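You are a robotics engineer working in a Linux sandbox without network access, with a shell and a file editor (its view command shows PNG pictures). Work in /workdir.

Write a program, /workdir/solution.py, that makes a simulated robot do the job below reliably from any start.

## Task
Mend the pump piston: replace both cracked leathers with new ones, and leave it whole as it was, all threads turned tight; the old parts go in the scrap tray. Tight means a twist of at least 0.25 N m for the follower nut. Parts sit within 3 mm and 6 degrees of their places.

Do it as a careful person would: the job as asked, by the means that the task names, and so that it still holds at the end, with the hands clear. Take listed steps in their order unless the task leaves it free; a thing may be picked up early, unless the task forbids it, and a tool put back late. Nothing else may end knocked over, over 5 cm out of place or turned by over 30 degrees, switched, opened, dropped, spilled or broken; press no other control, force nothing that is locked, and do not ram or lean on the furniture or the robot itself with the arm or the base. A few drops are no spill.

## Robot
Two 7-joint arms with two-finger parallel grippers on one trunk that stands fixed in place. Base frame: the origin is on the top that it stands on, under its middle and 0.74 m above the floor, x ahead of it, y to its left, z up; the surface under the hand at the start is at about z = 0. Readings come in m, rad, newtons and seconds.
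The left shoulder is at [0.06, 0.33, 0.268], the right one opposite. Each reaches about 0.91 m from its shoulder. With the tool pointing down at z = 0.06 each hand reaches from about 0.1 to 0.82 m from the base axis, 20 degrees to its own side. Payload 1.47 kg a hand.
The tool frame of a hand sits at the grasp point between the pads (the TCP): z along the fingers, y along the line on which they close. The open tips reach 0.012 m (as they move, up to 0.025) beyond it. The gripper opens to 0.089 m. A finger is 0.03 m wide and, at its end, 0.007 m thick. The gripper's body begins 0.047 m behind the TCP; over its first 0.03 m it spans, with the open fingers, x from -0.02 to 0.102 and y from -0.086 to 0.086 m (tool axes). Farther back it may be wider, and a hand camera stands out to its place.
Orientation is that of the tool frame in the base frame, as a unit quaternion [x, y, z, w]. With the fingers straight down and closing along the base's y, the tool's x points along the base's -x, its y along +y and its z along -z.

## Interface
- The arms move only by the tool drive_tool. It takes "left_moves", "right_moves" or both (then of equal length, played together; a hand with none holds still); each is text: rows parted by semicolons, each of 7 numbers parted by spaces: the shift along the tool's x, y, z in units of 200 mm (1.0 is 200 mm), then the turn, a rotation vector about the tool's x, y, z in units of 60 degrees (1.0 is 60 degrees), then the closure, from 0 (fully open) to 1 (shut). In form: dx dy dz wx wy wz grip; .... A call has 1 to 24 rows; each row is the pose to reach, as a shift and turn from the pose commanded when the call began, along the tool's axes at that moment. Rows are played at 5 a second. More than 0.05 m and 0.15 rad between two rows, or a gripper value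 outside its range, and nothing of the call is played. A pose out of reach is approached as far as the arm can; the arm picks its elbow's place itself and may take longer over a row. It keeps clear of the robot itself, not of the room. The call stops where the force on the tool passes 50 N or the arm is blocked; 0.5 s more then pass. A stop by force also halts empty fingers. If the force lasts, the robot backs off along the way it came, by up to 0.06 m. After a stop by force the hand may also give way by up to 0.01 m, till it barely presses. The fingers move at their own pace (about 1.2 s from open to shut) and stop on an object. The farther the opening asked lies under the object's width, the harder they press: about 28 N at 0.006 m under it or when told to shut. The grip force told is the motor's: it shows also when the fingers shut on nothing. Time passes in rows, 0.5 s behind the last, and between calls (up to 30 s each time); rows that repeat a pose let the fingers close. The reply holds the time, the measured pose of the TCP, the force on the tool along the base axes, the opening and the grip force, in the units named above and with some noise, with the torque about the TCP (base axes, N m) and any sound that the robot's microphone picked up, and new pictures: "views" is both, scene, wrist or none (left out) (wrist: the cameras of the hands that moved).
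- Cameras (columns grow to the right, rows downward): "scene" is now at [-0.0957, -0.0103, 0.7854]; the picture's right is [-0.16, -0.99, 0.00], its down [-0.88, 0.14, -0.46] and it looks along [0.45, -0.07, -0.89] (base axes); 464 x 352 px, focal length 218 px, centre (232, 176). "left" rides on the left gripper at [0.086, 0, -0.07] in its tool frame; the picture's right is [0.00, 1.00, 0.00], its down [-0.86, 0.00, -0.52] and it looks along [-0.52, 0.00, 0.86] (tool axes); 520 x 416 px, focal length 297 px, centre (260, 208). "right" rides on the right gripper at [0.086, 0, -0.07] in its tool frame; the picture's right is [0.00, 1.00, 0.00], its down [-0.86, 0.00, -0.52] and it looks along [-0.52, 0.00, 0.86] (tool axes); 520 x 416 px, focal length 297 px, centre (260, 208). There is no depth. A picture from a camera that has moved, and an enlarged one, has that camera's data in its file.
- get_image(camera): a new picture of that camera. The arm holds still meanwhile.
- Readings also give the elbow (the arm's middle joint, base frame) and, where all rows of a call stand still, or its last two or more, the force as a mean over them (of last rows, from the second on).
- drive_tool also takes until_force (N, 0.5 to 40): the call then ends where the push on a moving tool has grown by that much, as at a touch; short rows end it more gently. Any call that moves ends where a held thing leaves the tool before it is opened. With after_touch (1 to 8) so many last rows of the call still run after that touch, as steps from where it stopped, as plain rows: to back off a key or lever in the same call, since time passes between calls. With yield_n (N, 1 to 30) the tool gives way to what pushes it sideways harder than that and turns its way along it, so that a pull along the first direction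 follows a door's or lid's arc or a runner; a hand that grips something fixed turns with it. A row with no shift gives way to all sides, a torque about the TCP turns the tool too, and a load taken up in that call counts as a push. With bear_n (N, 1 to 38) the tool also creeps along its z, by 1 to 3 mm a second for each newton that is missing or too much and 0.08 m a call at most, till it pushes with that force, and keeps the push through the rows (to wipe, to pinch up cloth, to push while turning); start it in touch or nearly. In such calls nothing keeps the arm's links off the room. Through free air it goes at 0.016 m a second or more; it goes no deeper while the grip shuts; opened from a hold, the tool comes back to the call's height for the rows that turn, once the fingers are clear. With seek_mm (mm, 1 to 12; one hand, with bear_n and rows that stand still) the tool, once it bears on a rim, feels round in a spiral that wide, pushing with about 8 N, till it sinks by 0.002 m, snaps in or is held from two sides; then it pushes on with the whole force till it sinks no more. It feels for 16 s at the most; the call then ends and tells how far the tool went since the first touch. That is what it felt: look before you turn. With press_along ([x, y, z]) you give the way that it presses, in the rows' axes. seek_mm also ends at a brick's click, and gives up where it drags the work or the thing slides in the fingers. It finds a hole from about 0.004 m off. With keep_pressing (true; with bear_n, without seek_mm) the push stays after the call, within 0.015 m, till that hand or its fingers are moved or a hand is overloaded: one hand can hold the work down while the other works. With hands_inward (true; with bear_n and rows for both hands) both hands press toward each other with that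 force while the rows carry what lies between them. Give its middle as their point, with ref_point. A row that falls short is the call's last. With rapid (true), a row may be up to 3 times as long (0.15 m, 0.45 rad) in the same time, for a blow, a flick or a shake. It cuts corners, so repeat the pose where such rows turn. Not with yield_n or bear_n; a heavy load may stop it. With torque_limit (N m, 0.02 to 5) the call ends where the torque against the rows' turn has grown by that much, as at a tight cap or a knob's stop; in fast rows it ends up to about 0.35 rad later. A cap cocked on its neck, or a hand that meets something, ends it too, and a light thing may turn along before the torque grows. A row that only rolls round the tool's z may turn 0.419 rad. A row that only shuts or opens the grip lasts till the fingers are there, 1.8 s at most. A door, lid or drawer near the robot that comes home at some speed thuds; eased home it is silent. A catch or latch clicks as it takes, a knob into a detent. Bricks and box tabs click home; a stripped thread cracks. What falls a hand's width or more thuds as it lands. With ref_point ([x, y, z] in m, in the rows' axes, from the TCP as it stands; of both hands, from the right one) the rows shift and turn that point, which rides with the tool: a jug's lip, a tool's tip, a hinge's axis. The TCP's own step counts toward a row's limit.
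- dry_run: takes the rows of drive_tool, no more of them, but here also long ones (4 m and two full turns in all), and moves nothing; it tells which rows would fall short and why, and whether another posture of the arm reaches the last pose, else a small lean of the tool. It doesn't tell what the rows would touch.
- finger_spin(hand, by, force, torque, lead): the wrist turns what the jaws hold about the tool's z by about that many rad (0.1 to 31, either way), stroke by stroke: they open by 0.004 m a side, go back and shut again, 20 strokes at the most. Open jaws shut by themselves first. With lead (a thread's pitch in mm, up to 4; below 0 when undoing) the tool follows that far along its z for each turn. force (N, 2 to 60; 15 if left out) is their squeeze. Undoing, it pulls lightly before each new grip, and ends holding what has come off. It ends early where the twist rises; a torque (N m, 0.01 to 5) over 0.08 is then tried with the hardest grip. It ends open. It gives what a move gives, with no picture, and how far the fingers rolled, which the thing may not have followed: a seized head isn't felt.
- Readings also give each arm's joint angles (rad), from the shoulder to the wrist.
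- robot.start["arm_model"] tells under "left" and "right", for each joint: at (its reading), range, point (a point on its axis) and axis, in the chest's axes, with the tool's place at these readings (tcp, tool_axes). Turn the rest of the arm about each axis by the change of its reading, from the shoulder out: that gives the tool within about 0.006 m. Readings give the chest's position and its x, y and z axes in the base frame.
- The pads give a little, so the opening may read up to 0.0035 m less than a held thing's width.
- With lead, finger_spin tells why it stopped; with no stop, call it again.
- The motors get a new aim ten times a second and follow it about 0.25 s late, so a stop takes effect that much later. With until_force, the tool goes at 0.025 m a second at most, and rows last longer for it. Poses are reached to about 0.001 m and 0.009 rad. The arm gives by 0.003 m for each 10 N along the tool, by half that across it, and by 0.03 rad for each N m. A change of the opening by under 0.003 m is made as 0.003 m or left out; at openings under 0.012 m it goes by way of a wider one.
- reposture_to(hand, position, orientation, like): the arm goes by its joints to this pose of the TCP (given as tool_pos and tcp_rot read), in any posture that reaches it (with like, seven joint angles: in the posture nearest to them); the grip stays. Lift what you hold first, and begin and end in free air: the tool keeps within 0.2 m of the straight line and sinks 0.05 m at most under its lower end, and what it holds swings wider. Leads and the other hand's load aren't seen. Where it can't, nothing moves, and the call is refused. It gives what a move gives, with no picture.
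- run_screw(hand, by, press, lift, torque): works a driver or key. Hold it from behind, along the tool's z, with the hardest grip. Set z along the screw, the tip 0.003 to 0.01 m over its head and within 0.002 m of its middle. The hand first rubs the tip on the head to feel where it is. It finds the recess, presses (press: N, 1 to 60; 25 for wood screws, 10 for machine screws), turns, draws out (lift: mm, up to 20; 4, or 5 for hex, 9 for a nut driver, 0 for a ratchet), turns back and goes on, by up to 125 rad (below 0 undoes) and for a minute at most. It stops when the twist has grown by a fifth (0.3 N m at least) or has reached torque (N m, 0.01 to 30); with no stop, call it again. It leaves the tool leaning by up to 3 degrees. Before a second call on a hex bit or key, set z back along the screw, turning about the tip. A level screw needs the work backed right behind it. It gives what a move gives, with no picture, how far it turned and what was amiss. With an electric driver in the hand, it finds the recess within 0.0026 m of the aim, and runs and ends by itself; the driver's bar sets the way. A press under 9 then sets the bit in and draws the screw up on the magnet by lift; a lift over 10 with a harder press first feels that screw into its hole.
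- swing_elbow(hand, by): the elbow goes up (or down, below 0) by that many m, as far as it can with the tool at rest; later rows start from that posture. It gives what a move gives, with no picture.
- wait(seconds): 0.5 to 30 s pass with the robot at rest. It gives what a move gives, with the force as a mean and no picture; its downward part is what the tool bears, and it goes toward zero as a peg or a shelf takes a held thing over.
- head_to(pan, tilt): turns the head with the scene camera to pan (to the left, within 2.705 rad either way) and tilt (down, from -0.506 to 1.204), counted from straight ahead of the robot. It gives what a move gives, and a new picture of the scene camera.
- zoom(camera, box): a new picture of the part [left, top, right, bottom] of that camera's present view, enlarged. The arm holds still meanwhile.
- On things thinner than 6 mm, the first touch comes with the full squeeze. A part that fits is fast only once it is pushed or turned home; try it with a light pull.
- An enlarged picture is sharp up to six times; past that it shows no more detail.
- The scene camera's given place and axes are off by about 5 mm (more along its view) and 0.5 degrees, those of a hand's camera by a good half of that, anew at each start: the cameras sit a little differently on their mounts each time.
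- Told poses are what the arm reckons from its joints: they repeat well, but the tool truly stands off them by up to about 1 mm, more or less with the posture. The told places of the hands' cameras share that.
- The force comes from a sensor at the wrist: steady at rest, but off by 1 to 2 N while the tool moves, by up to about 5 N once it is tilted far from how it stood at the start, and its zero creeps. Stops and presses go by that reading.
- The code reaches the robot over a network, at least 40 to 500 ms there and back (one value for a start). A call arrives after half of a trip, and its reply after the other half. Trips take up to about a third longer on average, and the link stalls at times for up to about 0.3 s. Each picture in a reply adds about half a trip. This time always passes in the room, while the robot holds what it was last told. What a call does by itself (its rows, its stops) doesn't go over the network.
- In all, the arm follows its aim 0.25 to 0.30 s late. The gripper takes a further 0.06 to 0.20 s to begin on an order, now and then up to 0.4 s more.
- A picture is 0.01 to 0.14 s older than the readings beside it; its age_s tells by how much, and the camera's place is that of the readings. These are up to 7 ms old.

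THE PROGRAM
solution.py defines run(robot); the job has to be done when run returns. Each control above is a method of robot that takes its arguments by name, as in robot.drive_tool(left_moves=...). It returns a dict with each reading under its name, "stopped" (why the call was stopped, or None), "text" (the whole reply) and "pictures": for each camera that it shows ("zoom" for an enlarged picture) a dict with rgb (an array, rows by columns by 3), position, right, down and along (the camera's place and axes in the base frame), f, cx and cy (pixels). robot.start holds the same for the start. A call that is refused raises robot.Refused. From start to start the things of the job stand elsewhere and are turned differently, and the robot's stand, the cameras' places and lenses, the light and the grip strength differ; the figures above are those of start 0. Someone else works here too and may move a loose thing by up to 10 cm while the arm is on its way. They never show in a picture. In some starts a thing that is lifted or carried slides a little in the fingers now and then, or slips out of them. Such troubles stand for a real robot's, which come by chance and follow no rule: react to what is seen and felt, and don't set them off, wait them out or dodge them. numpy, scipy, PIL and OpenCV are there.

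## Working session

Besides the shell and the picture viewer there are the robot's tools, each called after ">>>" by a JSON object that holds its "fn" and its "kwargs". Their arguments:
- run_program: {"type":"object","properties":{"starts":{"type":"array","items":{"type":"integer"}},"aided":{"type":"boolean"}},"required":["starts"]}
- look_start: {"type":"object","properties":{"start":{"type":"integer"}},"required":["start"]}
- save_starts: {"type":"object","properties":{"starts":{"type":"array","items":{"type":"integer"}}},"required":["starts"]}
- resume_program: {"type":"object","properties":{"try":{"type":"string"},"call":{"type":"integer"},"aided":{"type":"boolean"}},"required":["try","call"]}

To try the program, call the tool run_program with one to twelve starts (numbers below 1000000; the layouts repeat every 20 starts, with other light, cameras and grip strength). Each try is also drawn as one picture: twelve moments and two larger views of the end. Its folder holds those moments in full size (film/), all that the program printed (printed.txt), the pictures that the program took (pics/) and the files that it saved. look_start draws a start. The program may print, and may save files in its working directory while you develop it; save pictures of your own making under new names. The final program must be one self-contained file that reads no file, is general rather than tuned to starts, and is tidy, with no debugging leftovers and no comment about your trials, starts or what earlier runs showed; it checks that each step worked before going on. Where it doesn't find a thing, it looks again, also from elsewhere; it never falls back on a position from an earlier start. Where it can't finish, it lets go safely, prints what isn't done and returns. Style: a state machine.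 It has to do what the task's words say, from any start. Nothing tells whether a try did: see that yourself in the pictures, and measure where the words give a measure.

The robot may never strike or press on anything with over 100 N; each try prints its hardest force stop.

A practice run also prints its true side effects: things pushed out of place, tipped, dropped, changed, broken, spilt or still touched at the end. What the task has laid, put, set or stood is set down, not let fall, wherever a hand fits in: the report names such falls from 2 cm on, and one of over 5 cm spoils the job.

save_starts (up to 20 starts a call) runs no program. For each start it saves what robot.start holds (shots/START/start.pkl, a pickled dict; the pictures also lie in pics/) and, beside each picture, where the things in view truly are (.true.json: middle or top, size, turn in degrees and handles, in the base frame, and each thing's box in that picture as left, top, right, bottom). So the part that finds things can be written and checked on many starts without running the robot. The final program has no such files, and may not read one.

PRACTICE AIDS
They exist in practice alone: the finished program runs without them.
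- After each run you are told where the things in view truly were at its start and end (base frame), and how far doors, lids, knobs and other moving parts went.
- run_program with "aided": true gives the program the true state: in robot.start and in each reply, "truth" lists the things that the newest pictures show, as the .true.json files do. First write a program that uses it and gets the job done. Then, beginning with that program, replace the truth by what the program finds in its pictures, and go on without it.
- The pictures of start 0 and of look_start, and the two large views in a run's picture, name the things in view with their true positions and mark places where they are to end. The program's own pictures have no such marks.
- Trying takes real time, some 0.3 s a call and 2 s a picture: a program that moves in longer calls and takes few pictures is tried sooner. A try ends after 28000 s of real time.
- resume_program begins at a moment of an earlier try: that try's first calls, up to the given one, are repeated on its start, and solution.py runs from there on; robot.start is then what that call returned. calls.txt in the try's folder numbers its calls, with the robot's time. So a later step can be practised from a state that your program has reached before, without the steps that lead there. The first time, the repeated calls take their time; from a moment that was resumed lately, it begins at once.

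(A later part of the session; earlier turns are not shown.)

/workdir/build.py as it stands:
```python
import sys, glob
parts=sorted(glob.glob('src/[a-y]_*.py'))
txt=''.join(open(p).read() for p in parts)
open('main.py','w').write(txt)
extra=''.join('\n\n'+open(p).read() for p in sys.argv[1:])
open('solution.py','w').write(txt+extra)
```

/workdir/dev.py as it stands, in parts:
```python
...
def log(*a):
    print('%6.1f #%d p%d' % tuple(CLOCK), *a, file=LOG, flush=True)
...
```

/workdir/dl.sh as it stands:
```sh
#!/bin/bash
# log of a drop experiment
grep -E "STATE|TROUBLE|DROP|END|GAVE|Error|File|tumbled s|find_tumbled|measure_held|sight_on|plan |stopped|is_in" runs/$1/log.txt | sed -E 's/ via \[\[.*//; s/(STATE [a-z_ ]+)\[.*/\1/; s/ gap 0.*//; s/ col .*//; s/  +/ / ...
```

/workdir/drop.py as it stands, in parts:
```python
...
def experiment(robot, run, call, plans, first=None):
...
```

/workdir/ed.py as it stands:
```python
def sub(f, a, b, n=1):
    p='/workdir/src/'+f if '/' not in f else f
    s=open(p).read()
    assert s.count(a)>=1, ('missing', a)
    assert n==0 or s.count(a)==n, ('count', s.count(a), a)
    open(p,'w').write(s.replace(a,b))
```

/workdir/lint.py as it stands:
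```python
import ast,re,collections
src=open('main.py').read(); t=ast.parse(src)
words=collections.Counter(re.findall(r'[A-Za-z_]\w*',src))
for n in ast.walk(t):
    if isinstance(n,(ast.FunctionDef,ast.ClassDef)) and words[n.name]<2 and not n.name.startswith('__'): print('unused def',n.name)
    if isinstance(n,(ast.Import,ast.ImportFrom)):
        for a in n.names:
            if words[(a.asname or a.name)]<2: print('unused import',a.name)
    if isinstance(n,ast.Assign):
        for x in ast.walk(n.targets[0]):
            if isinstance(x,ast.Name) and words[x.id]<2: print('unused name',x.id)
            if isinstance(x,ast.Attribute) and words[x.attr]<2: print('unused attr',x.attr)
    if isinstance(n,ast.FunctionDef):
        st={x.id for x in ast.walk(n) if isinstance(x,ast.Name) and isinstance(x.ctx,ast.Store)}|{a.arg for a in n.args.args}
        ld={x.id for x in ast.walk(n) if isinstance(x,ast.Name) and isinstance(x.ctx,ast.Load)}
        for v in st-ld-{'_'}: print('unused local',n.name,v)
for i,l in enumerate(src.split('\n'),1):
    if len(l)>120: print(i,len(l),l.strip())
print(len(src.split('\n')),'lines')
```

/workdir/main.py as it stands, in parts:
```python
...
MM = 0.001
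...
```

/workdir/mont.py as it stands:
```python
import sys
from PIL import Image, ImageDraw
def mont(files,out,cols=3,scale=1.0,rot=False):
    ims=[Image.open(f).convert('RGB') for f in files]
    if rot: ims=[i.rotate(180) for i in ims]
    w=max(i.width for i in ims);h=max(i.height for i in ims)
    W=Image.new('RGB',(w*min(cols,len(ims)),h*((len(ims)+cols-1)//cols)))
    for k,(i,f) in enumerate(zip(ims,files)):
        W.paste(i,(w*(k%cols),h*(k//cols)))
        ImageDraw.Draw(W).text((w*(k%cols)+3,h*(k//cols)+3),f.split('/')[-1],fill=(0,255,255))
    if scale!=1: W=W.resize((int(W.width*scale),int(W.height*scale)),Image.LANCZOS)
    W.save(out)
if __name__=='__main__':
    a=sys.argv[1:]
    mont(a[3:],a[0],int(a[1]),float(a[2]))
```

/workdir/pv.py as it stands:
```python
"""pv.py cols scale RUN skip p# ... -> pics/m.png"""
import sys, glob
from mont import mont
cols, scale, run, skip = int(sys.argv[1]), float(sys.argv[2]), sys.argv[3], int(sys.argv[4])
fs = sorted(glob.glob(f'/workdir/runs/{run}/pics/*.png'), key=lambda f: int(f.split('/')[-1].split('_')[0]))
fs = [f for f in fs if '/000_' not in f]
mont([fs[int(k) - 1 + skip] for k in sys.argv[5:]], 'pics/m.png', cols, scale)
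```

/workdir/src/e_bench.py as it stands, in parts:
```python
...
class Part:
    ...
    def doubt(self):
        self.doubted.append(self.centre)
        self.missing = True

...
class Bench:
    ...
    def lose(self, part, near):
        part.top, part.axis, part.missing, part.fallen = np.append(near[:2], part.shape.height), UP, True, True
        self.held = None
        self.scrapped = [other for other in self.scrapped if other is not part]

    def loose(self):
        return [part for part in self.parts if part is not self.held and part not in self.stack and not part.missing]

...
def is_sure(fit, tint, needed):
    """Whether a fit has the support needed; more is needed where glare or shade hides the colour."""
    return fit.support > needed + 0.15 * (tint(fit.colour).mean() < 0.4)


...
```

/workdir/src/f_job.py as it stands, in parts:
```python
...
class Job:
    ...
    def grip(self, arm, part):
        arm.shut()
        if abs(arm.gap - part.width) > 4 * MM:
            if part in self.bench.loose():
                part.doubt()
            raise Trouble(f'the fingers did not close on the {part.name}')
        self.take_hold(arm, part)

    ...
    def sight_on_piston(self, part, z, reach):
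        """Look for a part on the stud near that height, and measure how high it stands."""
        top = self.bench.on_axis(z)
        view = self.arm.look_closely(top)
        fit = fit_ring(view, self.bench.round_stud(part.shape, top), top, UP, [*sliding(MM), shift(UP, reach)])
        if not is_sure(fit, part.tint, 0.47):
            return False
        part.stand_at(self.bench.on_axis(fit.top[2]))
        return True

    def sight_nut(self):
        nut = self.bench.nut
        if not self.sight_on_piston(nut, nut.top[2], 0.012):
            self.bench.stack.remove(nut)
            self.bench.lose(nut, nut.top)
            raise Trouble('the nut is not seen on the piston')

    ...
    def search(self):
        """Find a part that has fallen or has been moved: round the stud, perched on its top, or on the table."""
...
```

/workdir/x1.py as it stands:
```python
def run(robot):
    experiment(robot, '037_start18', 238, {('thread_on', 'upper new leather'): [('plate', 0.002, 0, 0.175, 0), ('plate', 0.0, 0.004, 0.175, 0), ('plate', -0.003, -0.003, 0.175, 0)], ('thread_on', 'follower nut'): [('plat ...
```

```bash
cd /workdir && sed -i "s/'037_start18', 238/'037_start18', 226/" x1.py && ls runs/037_start18/state_226.pkl && python3 build.py dev.py drop.py x1.py
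```

```text
runs/037_start18/state_226.pkl
```

>>> {"fn": "resume_program", "kwargs": {"try": "037_start18", "call": 226}}

```text
start 18: the program ran to its end; ended at 776 s after 230 calls; force stops 0; side effects: none; picture: runs/039_start18/film.png
truly, at the start (base frame, m): new leather middle [0.107, 0.033, 0.008], turned -26.0 degrees; new leather middle [0.312, 0.0, 0.008], turned -159.0 degrees; follower nut middle [0.28, -0.21, 0.143], turned -90.0 degrees; cracked leather middle [0.28, -0.21, 0.096], turned -90.0 degrees; cracked leather middle [0.28, -0.21, 0.127], turned -90.0 degrees; scrap tray top [0.29, -0.46, 0.004], turned -93.0 degrees; leaflet middle [0.472, -0.266, 0.133], turned -89.0 degrees; scrap tray middle [0.29, -0.46, 0.014], turned -93.0 degrees
truly, at the end (base frame, m): spacer ring middle [0.281, -0.21, 0.118], turned -90.0 degrees; new leather middle [0.307, -0.331, 0.026], turned 133.0 degrees; new leather middle [0.281, -0.21, 0.096], turned -163.0 degrees; follower nut middle [0.361, -0.192, 0.008], turned -2.0 degrees; cracked leather middle [0.29, -0.494, 0.012], turned -88.0 degrees; cracked leather middle [0.296, -0.421, 0.012], turned -87.0 degrees; scrap tray top [0.29, -0.46, 0.004], turned -93.0 degrees
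thread_on: dropped on purpose 2 upper new leather
pull_off: the fingers did not close on the upper new leather
thread_on: dropped on purpose 0 follower nut
fetch: no hand reaches the follower nut
fetch: no hand reaches the follower nut
search: the follower nut is not found
search: the follower nut is not found
search: the follower nut is not found
Not done: the follower nut is not on the piston; the nut is not turned tight.
```

```bash
cd /workdir && grep -v "dry:\|reposture" runs/039_start18/log.txt | sed -E 's/ via \[\[.*//; s/  +/ /g; s/(STATE [a-z_ ]+)\[.*/\1/' | cut -c1-150 | sed -n '10,50p'
```

```text
 470.1 #238 p4 measure_held [0.3408 0.0276 9.308 ] tilt 0.4 base [0.107 0.033 0.0562] gap 0.0508 F [-0.3 0. 0.2]
 470.1 #238 p4 DROP upper new leather plate 0.002 0 0.175 0 [ 0.2802 -0.2119 0.175 ]
 480.7 #244 p4 STATE recover upper new leather 
 486.2 #247 p4 STATE search upper new leather 
 487.3 #250 p5 fit s0.71 d [ 0.54 -4.08 -13.28] col [-0.49 -0.02 -0.04]
 487.3 #250 p5 sight_on_piston True [ 0.2802 -0.2099 0.1217]
 487.3 #250 p5 STATE pull_off follower nut 
 496.9 #257 p5 TROUBLE the fingers did not close on the upper new leather ['pull_off', 'grip']
 496.9 #257 p5 STATE recover follower nut 
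 502.7 #259 p5 STATE fetch follower nut 
 502.7 #260 p5 plan right yaw -90 lean 0.0
 506.6 #263 p6 fit s0.91 d [ 0.22 -0.43 0. ] col [-0.15 0.14 0.55]
 506.6 #263 p6 find_level follower nut True [ 0.2007 -0.0724 0.016 ]
 508.8 #265 p7 fit s0.82 d [-0.4 0.61 0. ] col [-0.65 0.18 0.61]
 508.8 #265 p7 find_level follower nut True [ 0.2003 -0.0718 0.016 ]
 512.6 #267 p8 fit s0.94 d [-0.13 0.04 0. ] col [-0.26 0.18 0.52]
 512.6 #267 p8 find_level follower nut True [ 0.2002 -0.0717 0.016 ]
 516.4 #270 p9 fit s0.90 d [0.01 0.2 0.48] col [-0.49 0.18 0.52]
 516.4 #270 p9 measure_held [ 0.4618 0.012 11.1164] tilt 0.3 base [ 0.2003 -0.0716 0.0561] gap 0.0403 F [ 0.5 -0.3 -1.4]
 516.4 #270 p9 DROP follower nut plate 0 0.002 0.175 0 [ 0.2822 -0.2099 0.175 ]
 526.0 #276 p9 STATE recover follower nut 
 531.4 #279 p9 STATE search follower nut 
 532.5 #282 p10 fit s0.10 d [-0.25 3.14 1.04] col [-0.32 0. -0. ]
 532.5 #282 p10 sight_on_piston False [ 0.2823 -0.2108 0.016 ]
 532.5 #283 p11 tumbled s0.52 [ 0.2855 -0.2303 0.1608] [-0.04 -0.72 0.69] col [-0.72 -0.06 0.05] 1.6s
 532.5 #283 p11 find_tumbled False at [ 0.2802 -0.2099 0.147 ] 
 540.7 #289 p13 tumbled s1.16 [ 0.3597 -0.1925 0.0331] [-0.22 0.07 0.97] col [-0.66 0.19 0.57] 1.6s
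 540.7 #289 p13 find_tumbled True at [ 0.3633 -0.1937 0.014 ] [ 0.3615 -0.1931 0.0253] axis [-0.22 0.07 0.97] 
 540.7 #289 p13 STATE fetch follower nut 
 540.7 #289 p13 plan None
 551.6 #295 p13 plan left yaw -30 lean 0.2
 558.2 #299 p15 tumbled s1.15 [ 0.3578 -0.1922 0.0255] [-0.26 0.13 0.96] col [-0.68 0.19 0.58] 1.7s
 558.2 #299 p15 find_tumbled True at [ 0.3615 -0.1931 0.0253] [ 0.3608 -0.1938 0.0136] axis [-0.26 0.13 0.96] 
 558.2 #299 p15 plan None
 558.2 #299 p15 TROUBLE no hand reaches the follower nut ['fetch']
 558.2 #299 p15 STATE regroup follower nut 
 558.2 #299 p15 STATE recover follower nut 
 568.4 #303 p15 STATE search follower nut 
 582.9 #314 p17 tumbled s1.21 [ 0.3633 -0.1922 0.0298] [0.04 0.11 0.99] col [-0.43 0.16 0.57] 1.6s
 582.9 #314 p17 find_tumbled True at [ 0.3633 -0.1945 0.014 ] [ 0.3631 -0.1942 0.0104] axis [0.04 0.11 0.99] 
 582.9 #314 p17 STATE fetch follower nut 
```

```bash
cd /workdir && python3 - <<'E'
import re,glob,numpy as np
D=[]
for f in sorted(glob.glob('runs/02[1-9]*/log.txt')+glob.glob('runs/03[0-6]*/log.txt')):
    st=''
    for l in open(f):
        if 'STATE' in l: st=l.split('STATE ')[1].split()[0]
        m=re.search(r'fit s([\d.]+) d \[(.*?)\]',l)
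        if m: last=np.array(m.group(2).split(),float)
        if 'sight_on_piston True' in l: D.append((st,np.hypot(*last[:2]),last[2]))
for st in {d[0] for d in D}:
    a=np.array([d[1:] for d in D if d[0]==st]); print(st,len(a),'lateral max',a[:,0].max().round(2),'z',a[:,1].min(),a[:,1].max())
E
python3 - <<'E'
from ed import sub
sub('f_job.py','''        if not is_sure(fit, part.tint, 0.47):
''','''        off = fit.top - top
        if not is_sure(fit, part.tint, 0.47) or np.hypot(off[0], off[1]) > 3 * MM or abs(off[2]) > reach + MM:
''')
sub('f_job.py','''            if part in self.bench.loose():
                part.doubt()
''','''            if part in self.bench.stack:
                self.bench.lose(part, part.top)
            elif part is not self.bench.held:
                part.doubt()
''')
sub('e_bench.py','''        self.scrapped = [other for other in self.scrapped if other is not part]
''','''        for parts in (self.stack, self.scrapped):
            if part in parts:
                parts.remove(part)
''')
sub('f_job.py','''            self.bench.stack.remove(nut)
''','')
E
grep -n "sight_on_piston\|sight_nut" src/f_job.py
```

```text
tighten 43 lateral max 1.22 z -6.06 0.03
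unscrew 34 lateral max 1.69 z 0.1 3.96
thread_on 61 lateral max 1.14 z -1.45 0.9
search 1 lateral max 0.1 z -2.79 -2.79
269:    def sight_on_piston(self, part, z, reach):
280:    def sight_nut(self):
282:        if not self.sight_on_piston(nut, nut.top[2], 0.012):
370:            self.sight_nut()
548:            if not self.sight_on_piston(part, seat, 6 * MM):
559:            self.sight_nut()
609:            if self.sight_on_piston(part, bench.next_seat(part), 6 * MM):
```

```bash
cd /workdir && cat > x1.py <<'E'
def run(robot):
    experiment(robot, '037_start18', 226, {('thread_on', 'upper new leather'): [('plate', 0.004, 0.003, 0.167, 0), ('plate', 0.0, 0.005, 0.167, 0), ('plate', -0.003, -0.002, 0.167, 0)]})
E
python3 build.py dev.py drop.py x1.py; python3 lint.py
```

```text
1663 lines
```

>>> {"fn": "resume_program", "kwargs": {"try": "037_start18", "call": 226}}

```text
start 18: the program ran to its end; ended at 1003 s after 275 calls; force stops 0; side effects: none; picture: runs/040_start18/film.png
truly, at the start (base frame, m): new leather middle [0.107, 0.033, 0.008], turned -26.0 degrees; new leather middle [0.312, 0.0, 0.008], turned -159.0 degrees; follower nut middle [0.28, -0.21, 0.143], turned -90.0 degrees; cracked leather middle [0.28, -0.21, 0.096], turned -90.0 degrees; cracked leather middle [0.28, -0.21, 0.127], turned -90.0 degrees; scrap tray top [0.29, -0.46, 0.004], turned -93.0 degrees; leaflet middle [0.472, -0.266, 0.133], turned -89.0 degrees; scrap tray middle [0.29, -0.46, 0.014], turned -93.0 degrees
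truly, at the end (base frame, m): spacer ring middle [0.28, -0.21, 0.117], turned -89.0 degrees; new leather middle [0.28, -0.209, 0.127], turned 143.0 degrees; new leather middle [0.281, -0.21, 0.096], turned -163.0 degrees; follower nut middle [0.28, -0.21, 0.143], turned 54.0 degrees; cracked leather middle [0.29, -0.493, 0.012], turned -88.0 degrees; cracked leather middle [0.296, -0.421, 0.012], turned -87.0 degrees; scrap tray top [0.29, -0.46, 0.004], turned -93.0 degrees
thread_on: dropped on purpose 2 upper new leather
thread_on: stopped in row 7 (right hand): the held thing left the tool
thread_on: dropped on purpose 0 upper new leather
fetch: stopped in row 5 (right hand): the held thing left the tool
thread_on: the upper new leather does not go down onto its seat
The piston is mended and the nut is tight.
```

```bash
cd /workdir && ./dl.sh 040_start18 | head -90
```

```text
#226 p0 STATE fetch upper new leather 
#227 p0 plan right yaw -90 lean 0.0
#238 p4 measure_held [ 0.0412 0.0023 10.1994] tilt 0.1 base [0.1062 0.0318 0.0554]
#238 p4 DROP upper new leather plate 0.004 0.003 0.167 0 [ 0.2832 -0.2139 0.167 ]
#244 p4 STATE recover upper new leather 
#247 p4 STATE search upper new leather 
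#251 p5 sight_on_piston False [ 0.2828 -0.2134 0.016 ]
#252 p6 tumbled s0.61 [ 0.2921 -0.2287 0.1607] [-0.06 -0.74 0.67] 
#252 p6 find_tumbled False at [ 0.2802 -0.2099 0.147 ] 
#258 p8 tumbled s1.22 [ 0.3499 -0.2608 0.0139] [-0.01 0.01 1. ] up
#258 p8 find_tumbled True at [ 0.3471 -0.261 0.014 ] [ 0.3496 -0.2604 0.0083] axis [-0.01 0.01 1. ] UPTURNED
#258 p8 STATE fetch upper new leather 
#259 p8 plan right yaw 0 lean 0.0
#264 p10 tumbled s1.14 [ 0.3488 -0.2583 0.0144] [-0.01 -0. 1. ] up
#264 p10 find_tumbled True at [ 0.3496 -0.2604 0.0083] [ 0.3483 -0.2583 0.0083] axis [-0.01 -0. 1. ] UPTURNED
#268 p12 tumbled s1.06 [ 0.3479 -0.2584 0.0153] [-0.01 -0. 1. ] up
#268 p12 find_tumbled True at [ 0.3483 -0.2583 0.0083] [ 0.3475 -0.2584 0.0082] axis [-0.01 -0. 1. ] UPTURNED
#276 p13 measure_held [-0.0395 0.0271 9.3645] tilt 0.6 base [ 0.3466 -0.259 0.0558]
#276 p13 STATE turn_over upper new leather 
#281 p14 measure_held [-0.1737 0.0485 9.5787] tilt 0.6 base [ 0.2989 -0.011 0.4219]
#297 p15 measure_held [-0.6652 -1.2442 7.5577] tilt 0.3 base [0.2996 0.0642 0.4139]
#297 p15 STATE lay_aside upper new leather 
#298 p15 plan left yaw -135 lean 0.0
#302 p17 measure_held [-0.5922 -1.2214 7.5779] tilt 0.2 base [0.2788 0.0101 0.061 ]
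#304 p17 drive_tool stopped in row 5 (left hand): TOUCH
#307 p18 STATE fetch upper new leather 
#314 p18 plan right yaw -90 lean 0.0
#327 p22 measure_held [0.2547 0.0314 9.2311] tilt 0.2 base [0.2812 0.0093 0.0566]
#327 p22 DROP upper new leather plate 0.0 0.005 0.167 0 [ 0.2852 -0.2099 0.167 ]
#330 p22 drive_tool heard: thud | stopped in row 7 (right hand): the held thing left the tool
#330 p22 STATE recover upper new leather 
#332 p22 STATE search upper new leather 
#338 p24 tumbled s1.33 [ 0.2855 -0.0873 0.0133] [ 0.02 -0.06 1. ] 
#338 p24 find_tumbled True at [ 0.2847 -0.0889 0.014 ] [ 0.2853 -0.087 0.0097] axis [ 0.02 -0.06 1. ] 
#338 p24 STATE fetch upper new leather 
#339 p24 plan right yaw -75 lean 0.0
#343 p26 tumbled s1.24 [ 0.2846 -0.0866 0.0145] [-0.01 0.01 1. ] 
#343 p26 find_tumbled True at [ 0.2853 -0.087 0.0097] [ 0.2845 -0.0861 0.0082] axis [-0.01 0.01 1. ] 
#347 p28 tumbled s1.22 [ 0.2839 -0.0859 0.0155] [-0. 0.01 1. ] 
#347 p28 find_tumbled True at [ 0.2845 -0.0861 0.0082] [ 0.2838 -0.0855 0.0082] axis [-0. 0.01 1. ] 
#351 p29 measure_held [0.2503 0.0092 9.7747] tilt 0.4 base [ 0.2842 -0.0856 0.056 ]
#351 p29 DROP upper new leather plate -0.003 -0.002 0.167 0 [ 0.2782 -0.2069 0.167 ]
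#357 p29 drive_tool stopped in row 3 (right hand): the held thing left the tool
#357 p29 STATE recover upper new leather 
#360 p29 STATE search upper new leather 
#363 p30 sight_on_piston False [ 0.2783 -0.2075 0.016 ]
#364 p31 tumbled s0.82 [ 0.2725 -0.2129 0.1474] [-0.44 -0.16 0.88] 
#364 p31 find_tumbled True at [ 0.2802 -0.2099 0.147 ] [ 0.276 -0.2116 0.1403] axis [-0.44 -0.16 0.88] 
#364 p31 STATE fetch upper new leather 
#369 p31 plan right yaw -165 lean 0.35
#374 p33 tumbled s0.82 [ 0.2722 -0.2128 0.1475] [-0.44 -0.16 0.89] 
#374 p33 find_tumbled True at [ 0.276 -0.2116 0.1403] [ 0.2757 -0.2116 0.1404] axis [-0.44 -0.16 0.89] 
#377 p35 tumbled s0.83 [ 0.2719 -0.2131 0.1477] [-0.44 -0.16 0.89] 
#377 p35 find_tumbled True at [ 0.2757 -0.2116 0.1404] [ 0.2754 -0.2119 0.1407] axis [-0.44 -0.16 0.89] 
#383 p36 measure_held [ 0.7902 0.0471 13.1826] tilt -7.2 base [ 0.2719 -0.2134 0.1887]
#383 p36 STATE lay_aside upper new leather 
#384 p36 plan right yaw -90 lean 0.0
#389 p38 measure_held [ 0.6213 -0.0514 13.3974] tilt -7.1 base [0.2792 0.0086 0.06 ]
#391 p38 drive_tool stopped in row 6 (right hand): TOUCH
#394 p39 STATE fetch upper new leather 
#398 p39 plan right yaw -90 lean 0.0
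#407 p42 drive_tool stopped in row 5 (right hand): the held thing left the tool
#407 p42 TROUBLE stopped in row 5 (right hand): the held thing left the tool ['fetch', 'move']
#407 p42 STATE recover upper new leather 
#411 p42 STATE search upper new leather 
#417 p44 tumbled s1.32 [0.2752 0.0274 0.0132] [0.05 0.06 1. ] 
#417 p44 find_tumbled True at [0.2747 0.027 0.014 ] [0.2748 0.0272 0.0101] axis [0.05 0.06 1. ] 
#417 p44 STATE fetch upper new leather 
#418 p44 plan right yaw -135 lean 0.0
#422 p46 tumbled s1.30 [0.2733 0.0281 0.0143] [0. 0.01 1. ] 
#422 p46 find_tumbled True at [0.2748 0.0272 0.0101] [0.2737 0.0285 0.0081] axis [0. 0.01 1. ] 
#426 p48 tumbled s1.31 [0.2732 0.0292 0.0154] [0. 0.01 1. ] 
#426 p48 find_tumbled True at [0.2737 0.0285 0.0081] [0.2736 0.0294 0.0082] axis [0. 0.01 1. ] 
#432 p49 measure_held [ 0.2543 -0.0145 9.9942] tilt 0.3 base [0.2738 0.0292 0.0564]
#432 p49 STATE thread_on upper new leather 
#437 p50 measure_held [0.3052 0.0007 9.9358] tilt 0.4 base [ 0.2806 -0.2096 0.1754]
#442 p51 measure_held [0.2066 0.0142 7.537 ] tilt 0.3 base [ 0.2801 -0.2096 0.1385]
#442 p51 TROUBLE the upper new leather does not go down onto its seat ['thread_on']
#442 p51 STATE recover upper new leather 
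#444 p51 STATE thread_on upper new leather 
#447 p52 measure_held [0.2476 0.0394 7.4555] tilt 0.5 base [ 0.2803 -0.2104 0.1752]
#453 p52 drive_tool stopped in row 5 (right hand): TOUCH
#454 p52 drive_tool the right tool went since the first touch: [-0.0011, 0.0001, -0.0002] | stopped in row 4 (right hand): it sank and bears again, or
#455 p53 measure_held [0.389 0.0575 7.3762] tilt 1.0 base [ 0.2798 -0.209 0.1351]
#458 p54 sight_on_piston True [ 0.2802 -0.2099 0.1349]
#458 p54 STATE fetch follower nut 
#459 p54 plan right yaw -90 lean 0.0
#471 p58 measure_held [ 0.7053 0.0016 10.9357] tilt 0.3 base [ 0.1993 -0.0711 0.0562]
#471 p58 STATE thread_on follower nut 
#476 p59 measure_held [ 0.8624 -0.0033 10.7498] tilt 0.2 base [ 0.2812 -0.2099 0.1756]
```

```bash
cd /workdir && rm -rf src_v3 && cp -r src src_v3 && python3 build.py dev.py
```

```text
(no output)
```

>>> {"fn": "run_program", "kwargs": {"starts": [100,101,102,103,104,105,106,107,108,109]}}

```text
start 100: the program ran to its end; ended at 714 s after 366 calls; force stops 0; side effects: none; picture: runs/041_start100/film.png
truly, at the start (base frame, m): spacer ring middle [0.276, -0.092, 0.117], turned -45.0 degrees; new leather middle [0.211, 0.091, 0.008], turned -125.0 degrees; new leather middle [0.143, 0.022, 0.008], turned 151.0 degrees; follower nut middle [0.276, -0.092, 0.143], turned -45.0 degrees; cracked leather middle [0.276, -0.092, 0.096], turned -45.0 degrees; cracked leather middle [0.276, -0.092, 0.127], turned -45.0 degrees; scrap tray top [0.46, -0.262, 0.004], turned -48.0 degrees; leaflet middle [0.501, 0.016, 0.133], turned -47.0 degrees; scrap tray middle [0.46, -0.262, 0.014], turned -48.0 degrees
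truly, at the end (base frame, m): spacer ring middle [0.276, -0.092, 0.118], turned -29.0 degrees; new leather middle [0.162, -0.158, 0.008], turned -126.0 degrees; new leather middle [0.276, -0.092, 0.096], turned 149.0 degrees; follower nut middle [0.278, -0.253, 0.008], turned -129.0 degrees; cracked leather middle [0.483, -0.286, 0.012], turned -20.0 degrees; cracked leather middle [0.434, -0.233, 0.012], turned -20.0 degrees; scrap tray top [0.46, -0.262, 0.004], turned -48.0 degrees
lay_aside: the follower nut has left the fingers
fetch: stopped in row 4 (right hand): the held thing left the tool
thread_on: stopped in row 7 (right hand): the held thing left the tool
lay_aside: the upper new leather did not come to rest where it should
lay_aside: the upper new leather did not come to rest where it should
lay_aside: the upper new leather did not come to rest where it should
lay_aside: the upper new leather did not come to rest where it should
lay_aside: the upper new leather did not come to rest where it should
Not done: the upper new leather is not on the piston; the follower nut is not on the piston; the nut is not turned tight.

start 101: the program ran to its end; ended at 760 s after 386 calls; force stops 0; side effects: none; picture: runs/041_start101/film.png
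truly, at the start (base frame, m): spacer ring middle [0.28, -0.11, 0.117], turned -90.0 degrees; new leather middle [0.317, 0.162, 0.008], turned 152.0 degrees; new leather middle [0.336, -0.004, 0.008], turned 84.0 degrees; follower nut middle [0.28, -0.11, 0.143], turned -90.0 degrees; cracked leather middle [0.28, -0.11, 0.096], turned -90.0 degrees; cracked leather middle [0.28, -0.11, 0.127], turned -90.0 degrees; scrap tray top [0.29, -0.36, 0.004], turned -93.0 degrees; leaflet middle [0.532, -0.033, 0.133], turned -99.0 degrees; scrap tray middle [0.29, -0.36, 0.014], turned -93.0 degrees
truly, at the end (base frame, m): spacer ring middle [0.28, -0.11, 0.117], turned -92.0 degrees; new leather middle [0.281, -0.11, 0.096], turned 150.0 degrees; new leather middle [0.28, -0.11, 0.127], turned 77.0 degrees; follower nut middle [0.28, -0.11, 0.143], turned -97.0 degrees; cracked leather middle [0.288, -0.394, 0.012], turned -89.0 degrees; cracked leather middle [0.292, -0.322, 0.012], turned -88.0 degrees; scrap tray top [0.29, -0.36, 0.004], turned -93.0 degrees
lay_aside: stopped in row 19 (right hand): the held thing left the tool
fetch: the spacer is not where it was
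lay_aside: stopped in row 7 (right hand): the held thing left the tool
lay_aside: stopped in row 13 (right hand): the held thing left the tool
fetch: stopped in row 4 (right hand): the held thing left the tool
fetch: stopped in row 4 (right hand): the held thing left the tool
The piston is mended and the nut is tight.

start 102: the program ran to its end; ended at 625 s after 261 calls; force stops 0; side effects: none; picture: runs/041_start102/film.png
truly, at the start (base frame, m): spacer ring middle [0.28, -0.11, 0.117], turned -90.0 degrees; new leather middle [0.21, 0.155, 0.008], turned -79.0 degrees; new leather middle [0.334, 0.134, 0.008], turned 43.0 degrees; follower nut middle [0.28, -0.11, 0.143], turned -90.0 degrees; cracked leather middle [0.28, -0.11, 0.096], turned -90.0 degrees; cracked leather middle [0.28, -0.11, 0.127], turned -90.0 degrees; scrap tray top [0.29, -0.36, 0.004], turned -93.0 degrees; leaflet middle [0.523, 0.014, 0.133], turned -87.0 degrees; scrap tray middle [0.29, -0.36, 0.014], turned -93.0 degrees
truly, at the end (base frame, m): spacer ring middle [0.28, -0.11, 0.117], turned -90.0 degrees; new leather middle [0.28, -0.111, 0.096], turned -81.0 degrees; new leather middle [0.28, -0.11, 0.127], turned 41.0 degrees; follower nut middle [0.28, -0.11, 0.143], turned -139.0 degrees; cracked leather middle [0.289, -0.393, 0.012], turned -88.0 degrees; cracked leather middle [0.292, -0.321, 0.012], turned -88.0 degrees; scrap tray top [0.29, -0.36, 0.004], turned -93.0 degrees
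The piston is mended and the nut is tight.

start 103: the program ran to its end; ended at 676 s after 312 calls; force stops 0; side effects: none; picture: runs/041_start103/film.png
truly, at the start (base frame, m): spacer ring middle [0.276, -0.092, 0.117], turned -45.0 degrees; new leather middle [0.191, 0.091, 0.008], turned -48.0 degrees; new leather middle [0.277, 0.014, 0.008], turned 145.0 degrees; follower nut middle [0.276, -0.092, 0.143], turned -45.0 degrees; cracked leather middle [0.276, -0.092, 0.096], turned -45.0 degrees; cracked leather middle [0.276, -0.092, 0.127], turned -45.0 degrees; scrap tray top [0.46, -0.262, 0.004], turned -48.0 degrees; leaflet middle [0.501, 0.043, 0.133], turned -40.0 degrees; scrap tray middle [0.46, -0.262, 0.014], turned -48.0 degrees
truly, at the end (base frame, m): spacer ring middle [0.276, -0.092, 0.117], turned 89.0 degrees; new leather middle [0.276, -0.092, 0.127], turned -49.0 degrees; new leather middle [0.276, -0.092, 0.096], turned 174.0 degrees; follower nut middle [0.276, -0.092, 0.143], turned -33.0 degrees; cracked leather middle [0.482, -0.287, 0.012], turned -28.0 degrees; cracked leather middle [0.436, -0.233, 0.012], turned -20.0 degrees; scrap tray top [0.46, -0.262, 0.004], turned -48.0 degrees
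lay_aside: stopped in row 20 (right hand): the held thing left the tool
thread_on: stopped in row 6 (right hand): the held thing left the tool
The piston is mended and the nut is tight.

start 104: the program ran to its end; ended at 579 s after 255 calls; force stops 0; side effects: none; picture: runs/041_start104/film.png
truly, at the start (base frame, m): spacer ring middle [0.28, -0.11, 0.117], turned -90.0 degrees; new leather middle [0.221, 0.025, 0.008], turned 76.0 degrees; new leather middle [0.228, 0.216, 0.008], turned -147.0 degrees; follower nut middle [0.28, -0.11, 0.143], turned -90.0 degrees; cracked leather middle [0.28, -0.11, 0.096], turned -90.0 degrees; cracked leather middle [0.28, -0.11, 0.127], turned -90.0 degrees; scrap tray top [0.29, -0.36, 0.004], turned -93.0 degrees; leaflet middle [0.548, -0.047, 0.133], turned -103.0 degrees; scrap tray middle [0.29, -0.36, 0.014], turned -93.0 degrees
truly, at the end (base frame, m): spacer ring middle [0.28, -0.11, 0.117], turned -91.0 degrees; new leather middle [0.28, -0.111, 0.127], turned 74.0 degrees; new leather middle [0.28, -0.11, 0.096], turned -148.0 degrees; follower nut middle [0.28, -0.11, 0.143], turned -128.0 degrees; cracked leather middle [0.289, -0.394, 0.012], turned -88.0 degrees; cracked leather middle [0.292, -0.322, 0.012], turned -88.0 degrees; scrap tray top [0.29, -0.36, 0.004], turned -93.0 degrees
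The piston is mended and the nut is tight.

start 105: the program ran to its end; ended at 677 s after 303 calls; force stops 0; side effects: none; picture: runs/041_start105/film.png
truly, at the start (base frame, m): spacer ring middle [0.28, -0.11, 0.117], turned -90.0 degrees; new leather middle [0.196, 0.059, 0.008], turned -108.0 degrees; new leather middle [0.329, 0.059, 0.008], turned -116.0 degrees; follower nut middle [0.28, -0.11, 0.143], turned -90.0 degrees; cracked leather middle [0.28, -0.11, 0.096], turned -90.0 degrees; cracked leather middle [0.28, -0.11, 0.127], turned -90.0 degrees; scrap tray top [0.29, -0.36, 0.004], turned -93.0 degrees; scrap tray middle [0.29, -0.36, 0.014], turned -93.0 degrees; leaflet middle [0.592, -0.067, 0.133], turned -92.0 degrees
truly, at the end (base frame, m): spacer ring middle [0.28, -0.11, 0.117], turned -54.0 degrees; new leather middle [0.28, -0.11, 0.096], turned -110.0 degrees; new leather middle [0.28, -0.11, 0.127], turned -118.0 degrees; follower nut middle [0.28, -0.11, 0.143], turned 101.0 degrees; cracked leather middle [0.288, -0.394, 0.012], turned -82.0 degrees; cracked leather middle [0.292, -0.322, 0.012], turned -87.0 degrees; scrap tray top [0.29, -0.36, 0.004], turned -93.0 degrees
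unscrew: stopped in row 5 (right hand): the held thing left the tool
thread_on: stopped in row 6 (right hand): the held thing left the tool
fetch: the follower nut has moved
The piston is mended and the nut is tight.

start 106: the program ran to its end; ended at 696 s after 268 calls; force stops 0; side effects: none; picture: runs/041_start106/film.png
truly, at the start (base frame, m): spacer ring middle [0.332, 0.148, 0.117], turned -135.0 degrees; new leather middle [0.265, 0.078, 0.008], turned -149.0 degrees; new leather middle [0.436, 0.227, 0.008], turned 92.0 degrees; follower nut middle [0.332, 0.148, 0.143], turned -135.0 degrees; cracked leather middle [0.332, 0.148, 0.096], turned -135.0 degrees; cracked leather middle [0.332, 0.148, 0.127], turned -135.0 degrees; scrap tray top [0.163, -0.035, 0.004], turned -138.0 degrees; leaflet middle [0.583, 0.033, 0.133], turned -129.0 degrees
truly, at the end (base frame, m): spacer ring middle [0.332, 0.148, 0.117], turned -136.0 degrees; new leather middle [0.333, 0.148, 0.127], turned 74.0 degrees; new leather middle [0.333, 0.148, 0.096], turned 105.0 degrees; follower nut middle [0.332, 0.148, 0.143], turned -14.0 degrees; cracked leather middle [0.137, -0.058, 0.012], turned -178.0 degrees; cracked leather middle [0.193, -0.008, 0.012], turned -178.0 degrees; scrap tray top [0.163, -0.035, 0.004], turned -138.0 degrees
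The piston is mended and the nut is tight.

start 107: the program ran to its end; ended at 611 s after 266 calls; force stops 0; side effects: none; picture: runs/041_start107/film.png
truly, at the start (base frame, m): new leather middle [0.327, 0.094, 0.008], turned 120.0 degrees; new leather middle [0.167, -0.073, 0.008], turned -7.0 degrees; follower nut middle [0.28, -0.11, 0.143], turned -90.0 degrees; cracked leather middle [0.28, -0.11, 0.096], turned -90.0 degrees; cracked leather middle [0.28, -0.11, 0.127], turned -90.0 degrees; scrap tray top [0.29, -0.36, 0.004], turned -93.0 degrees; scrap tray middle [0.29, -0.36, 0.014], turned -93.0 degrees; leaflet middle [0.515, -0.208, 0.133], turned -90.0 degrees
truly, at the end (base frame, m): spacer ring middle [0.28, -0.11, 0.117], turned -46.0 degrees; new leather middle [0.28, -0.11, 0.127], turned 119.0 degrees; new leather middle [0.28, -0.11, 0.096], turned -19.0 degrees; follower nut middle [0.28, -0.11, 0.143], turned 53.0 degrees; cracked leather middle [0.288, -0.394, 0.012], turned -80.0 degrees; cracked leather middle [0.292, -0.322, 0.012], turned -81.0 degrees; scrap tray top [0.29, -0.36, 0.004], turned -93.0 degrees
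The piston is mended and the nut is tight.

start 108: the program ran to its end; ended at 674 s after 274 calls; force stops 0; side effects: none; picture: runs/041_start108/film.png
truly, at the start (base frame, m): spacer ring middle [0.23, -0.06, 0.117], turned -90.0 degrees; new leather middle [0.322, -0.042, 0.008], turned -12.0 degrees; new leather middle [0.338, 0.138, 0.008], turned 86.0 degrees; follower nut middle [0.23, -0.06, 0.143], turned -90.0 degrees; cracked leather middle [0.23, -0.06, 0.096], turned -90.0 degrees; cracked leather middle [0.23, -0.06, 0.127], turned -90.0 degrees; scrap tray top [0.24, -0.31, 0.004], turned -93.0 degrees; leaflet middle [0.511, 0.006, 0.133], turned -85.0 degrees; scrap tray middle [0.24, -0.31, 0.014], turned -93.0 degrees
truly, at the end (base frame, m): spacer ring middle [0.23, -0.06, 0.117], turned -85.0 degrees; new leather middle [0.23, -0.06, 0.127], turned 31.0 degrees; new leather middle [0.231, -0.06, 0.096], turned 115.0 degrees; follower nut middle [0.23, -0.06, 0.143], turned -169.0 degrees; cracked leather middle [0.24, -0.34, 0.012], turned -89.0 degrees; cracked leather middle [0.239, -0.268, 0.012], turned -88.0 degrees; scrap tray top [0.24, -0.31, 0.004], turned -93.0 degrees
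The piston is mended and the nut is tight.

start 109: the program ran to its end; ended at 724 s after 268 calls; force stops 0; side effects: none; picture: runs/041_start109/film.png
truly, at the start (base frame, m): new leather middle [0.317, 0.104, 0.008], turned -11.0 degrees; new leather middle [0.218, 0.19, 0.008], turned -93.0 degrees; follower nut middle [0.23, -0.06, 0.143], turned -90.0 degrees; cracked leather middle [0.23, -0.06, 0.096], turned -90.0 degrees; cracked leather middle [0.23, -0.06, 0.127], turned -90.0 degrees; scrap tray top [0.24, -0.31, 0.004], turned -93.0 degrees; leaflet middle [0.556, -0.083, 0.133], turned -84.0 degrees; scrap tray middle [0.24, -0.31, 0.014], turned -93.0 degrees
truly, at the end (base frame, m): spacer ring middle [0.23, -0.059, 0.117], turned -89.0 degrees; new leather middle [0.23, -0.06, 0.127], turned -13.0 degrees; new leather middle [0.23, -0.061, 0.096], turned -95.0 degrees; follower nut middle [0.23, -0.06, 0.143], turned -105.0 degrees; cracked leather middle [0.238, -0.346, 0.012], turned -88.0 degrees; cracked leather middle [0.242, -0.275, 0.012], turned -88.0 degrees; scrap tray top [0.24, -0.31, 0.004], turned -93.0 degrees
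The piston is mended and the nut is tight.
```

```bash
cd /workdir && ./dl.sh 041_start100 | tail -62 | head -44; grep "plan " runs/041_start100/log.txt | tail -2 | cut -c1-250
```

```text
#190 p38 drive_tool stopped in row 4 (right hand): the held thing left the tool
#190 p38 TROUBLE stopped in row 4 (right hand): the held thing left the tool ['fetch', 'move']
#190 p38 STATE recover spacer 
#194 p38 STATE search spacer 
#200 p40 tumbled s1.19 [ 0.1582 -0.1614 0.0194] [0.02 0.06 1. ] 
#200 p40 find_tumbled True at [ 0.1577 -0.1626 0.014 ] [ 0.1584 -0.1613 0.0149] axis [0.02 0.06 1. ] 
#200 p40 STATE fetch spacer 
#201 p40 plan right yaw -105 lean 0.0
#205 p42 tumbled s1.04 [ 0.1584 -0.1622 0.0201] [0.02 0.08 1. ] 
#205 p42 find_tumbled True at [ 0.1584 -0.1613 0.0149] [ 0.1589 -0.1606 0.0151] axis [0.02 0.08 1. ] 
#209 p44 tumbled s0.93 [ 0.1591 -0.1605 0.0259] [-0. -0.01 1. ] 
#209 p44 find_tumbled True at [ 0.1589 -0.1606 0.0151] [ 0.1593 -0.1597 0.0137] axis [-0. -0.01 1. ] 
#213 p45 measure_held [-0.0853 0.1174 2.3686] tilt -0.9 base [ 0.1595 -0.1593 0.0675]
#213 p45 STATE thread_on spacer 
#218 p46 measure_held [0.0986 0.1184 2.2232] tilt -0.7 base [ 0.2752 -0.0916 0.1867]
#221 p47 measure_held [-0.4863 0.0875 2.7102] tilt -2.5 base [ 0.2756 -0.0919 0.1315]
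#224 p48 sight_on_piston True [ 0.2756 -0.092 0.1298]
#224 p48 STATE fetch upper new leather 
#228 p48 plan right yaw -90 lean 0.0
#232 p49 plan right yaw -90 lean 0.0
#246 p53 measure_held [0.0375 0.0659 8.959 ] tilt 0.2 base [0.2108 0.0907 0.0563]
#246 p53 STATE thread_on upper new leather 
#248 p53 drive_tool heard: thud | stopped in row 7 (right hand): the held thing left the tool
#248 p53 TROUBLE stopped in row 7 (right hand): the held thing left the tool ['thread_on', 'travel', 'follow', 'move']
#248 p53 STATE recover upper new leather 
#249 p53 drive_tool stopped in row 1 (right hand): the held thing left the tool
#250 p53 STATE search upper new leather 
#256 p55 tumbled s1.17 [0.2116 0.0923 0.0127] [-0.01 0.11 0.99] 
#256 p55 find_tumbled True at [0.211 0.0921 0.014 ] [0.2116 0.0919 0.0108] axis [-0.01 0.11 0.99] 
#256 p55 STATE fetch upper new leather 
#257 p55 plan right yaw -90 lean -0.2
#261 p57 tumbled s1.19 [0.2119 0.0926 0.0146] [-0.01 0. 1. ] 
#261 p57 find_tumbled True at [0.2116 0.0919 0.0108] [0.212 0.0932 0.0082] axis [-0.01 0. 1. ] 
#265 p59 tumbled s1.24 [0.2124 0.093 0.0157] [-0. 0. 1.] 
#265 p59 find_tumbled True at [0.212 0.0932 0.0082] [0.2124 0.0933 0.0081] axis [-0. 0. 1.] 
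#269 p60 measure_held [-0.5703 0.0677 12.166 ] tilt -11.0 base [0.2118 0.0932 0.0566]
#269 p60 STATE lay_aside upper new leather 
#270 p60 plan right yaw -90 lean 0.0
#275 p62 measure_held [3.0304 0.0519 0.8112] tilt -11.4 base [0.2351 0.0688 0.0716]
#277 p62 drive_tool stopped in row 3 (right hand): TOUCH
#277 p62 TROUBLE the upper new leather did not come to rest where it should ['lay_aside', 'set_down']
#277 p62 STATE recover upper new leather 
#280 p62 STATE lay_aside upper new leather 
#281 p62 plan right yaw -90 lean 0.2
 653.1 #322 p66    plan right yaw -90 lean 0.2 via [[0.163, -0.16, 0.22], [0.163, -0.16, 0.22], [0.163, -0.16, 0.092]]
 679.5 #342 p68    plan right yaw -90 lean 0.2 via [[0.163, -0.16, 0.22], [0.163, -0.16, 0.22], [0.163, -0.16, 0.092]]
```

```bash
cd /workdir && grep -A14 "^ *[0-9.]* #269 p60 *fit" runs/041_start100/log.txt | grep -v dry | cut -c1-200 | head -24; grep "measure_held" runs/041_start100/log.txt | tail -4 | cut -c1-170; python3 pv.py 3 0.8 041_start100 0 60 62 64
```

```text
 574.7 #269 p60       fit s0.79 d [ 0.07 -0.09  0.31] col [-0.61  0.33  0.26]
 574.7 #269 p60       fit s0.29 d [0.1  5.82 3.17] col [-0.66  0.31  0.25]
 574.7 #269 p60    measure_held [-0.5703  0.0677 12.166 ] tilt -11.0 base [0.2118 0.0932 0.0566] gap 0.05 F [ 0.5 -0.2 -0.3]
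 574.7 #269 p60 STATE lay_aside upper new leather [ 0.9  0.3  0.4  2.1 -0.2  0.9 -0.2]
 574.7 #270 p60    plan right yaw -90 lean 0.0 via [[0.212, 0.096, 0.22], [0.234, 0.065, 0.22], [0.234, 0.065, 0.098]]
 581.2 #275 p62       fit s0.36 d [-0.08  0.89  4.58] col [-0.94  0.33  0.23]
 581.2 #275 p62       fit s0.14 d [-1.27 -0.34  6.1 ] col [-0.84  0.3   0.23]
 581.2 #275 p62       fit s0.66 d [ 0.    5.7  10.46] col [-0.78  0.31  0.23]
 581.2 #275 p62       fit s0.17 d [-0.91  8.44  9.78] col [-0.93  0.3   0.21]
 581.2 #275 p62    measure_held [3.0304 0.0519 0.8112] tilt -11.4 base [0.2351 0.0688 0.0716] gap 0.05 F [-0.2 -0.5  0.1]
 587.3 #277 p62     drive_tool stopped in row 3 (right hand): TOUCH
 587.3 #277 p62   TROUBLE the upper new leather did not come to rest where it should ['lay_aside', 'set_down']
 587.3 #277 p62 STATE recover upper new leather [ 0.9  0.4  0.3  2.2 -0.3  0.8 -0.2]
 597.9 #280 p62 STATE lay_aside upper new leather [ 0.8  0.   0.4  2.  -0.1  1.3 -0.4]
 597.9 #281 p62    plan right yaw -90 lean 0.2 via [[0.234, 0.06, 0.22], [0.163, -0.16, 0.22], [0.163, -0.16, 0.092]]
 603.5 #285 p64       fit s0.67 d [0.01 0.03 0.04] col [-0.86  0.31  0.22]
 603.5 #285 p64    measure_held [3.063  0.0617 0.7744] tilt -11.5 base [ 0.1633 -0.157   0.0661] gap 0.05 F [ 0.2 -0.2  0.2]
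 629.7 #305 p66    measure_held [3.0346 0.0625 0.8085] tilt -11.4 base [ 0.1628 -0.1567  0.0654] gap 0.05 F [ 0.2 -0.2  0. ]
 656.1 #325 p68    measure_held [3.0419 0.0579 0.826 ] tilt -11.4 base [ 0.1626 -0.1573  0.0664] gap 0.05 F [-0.2 -0.4  0.2]
 682.4 #345 p70    measure_held [3.1126 0.0901 0.773 ] tilt -11.4 base [ 0.1622 -0.1571  0.066 ] gap 0.05 F [ 0.2 -0.3  0.5]
```

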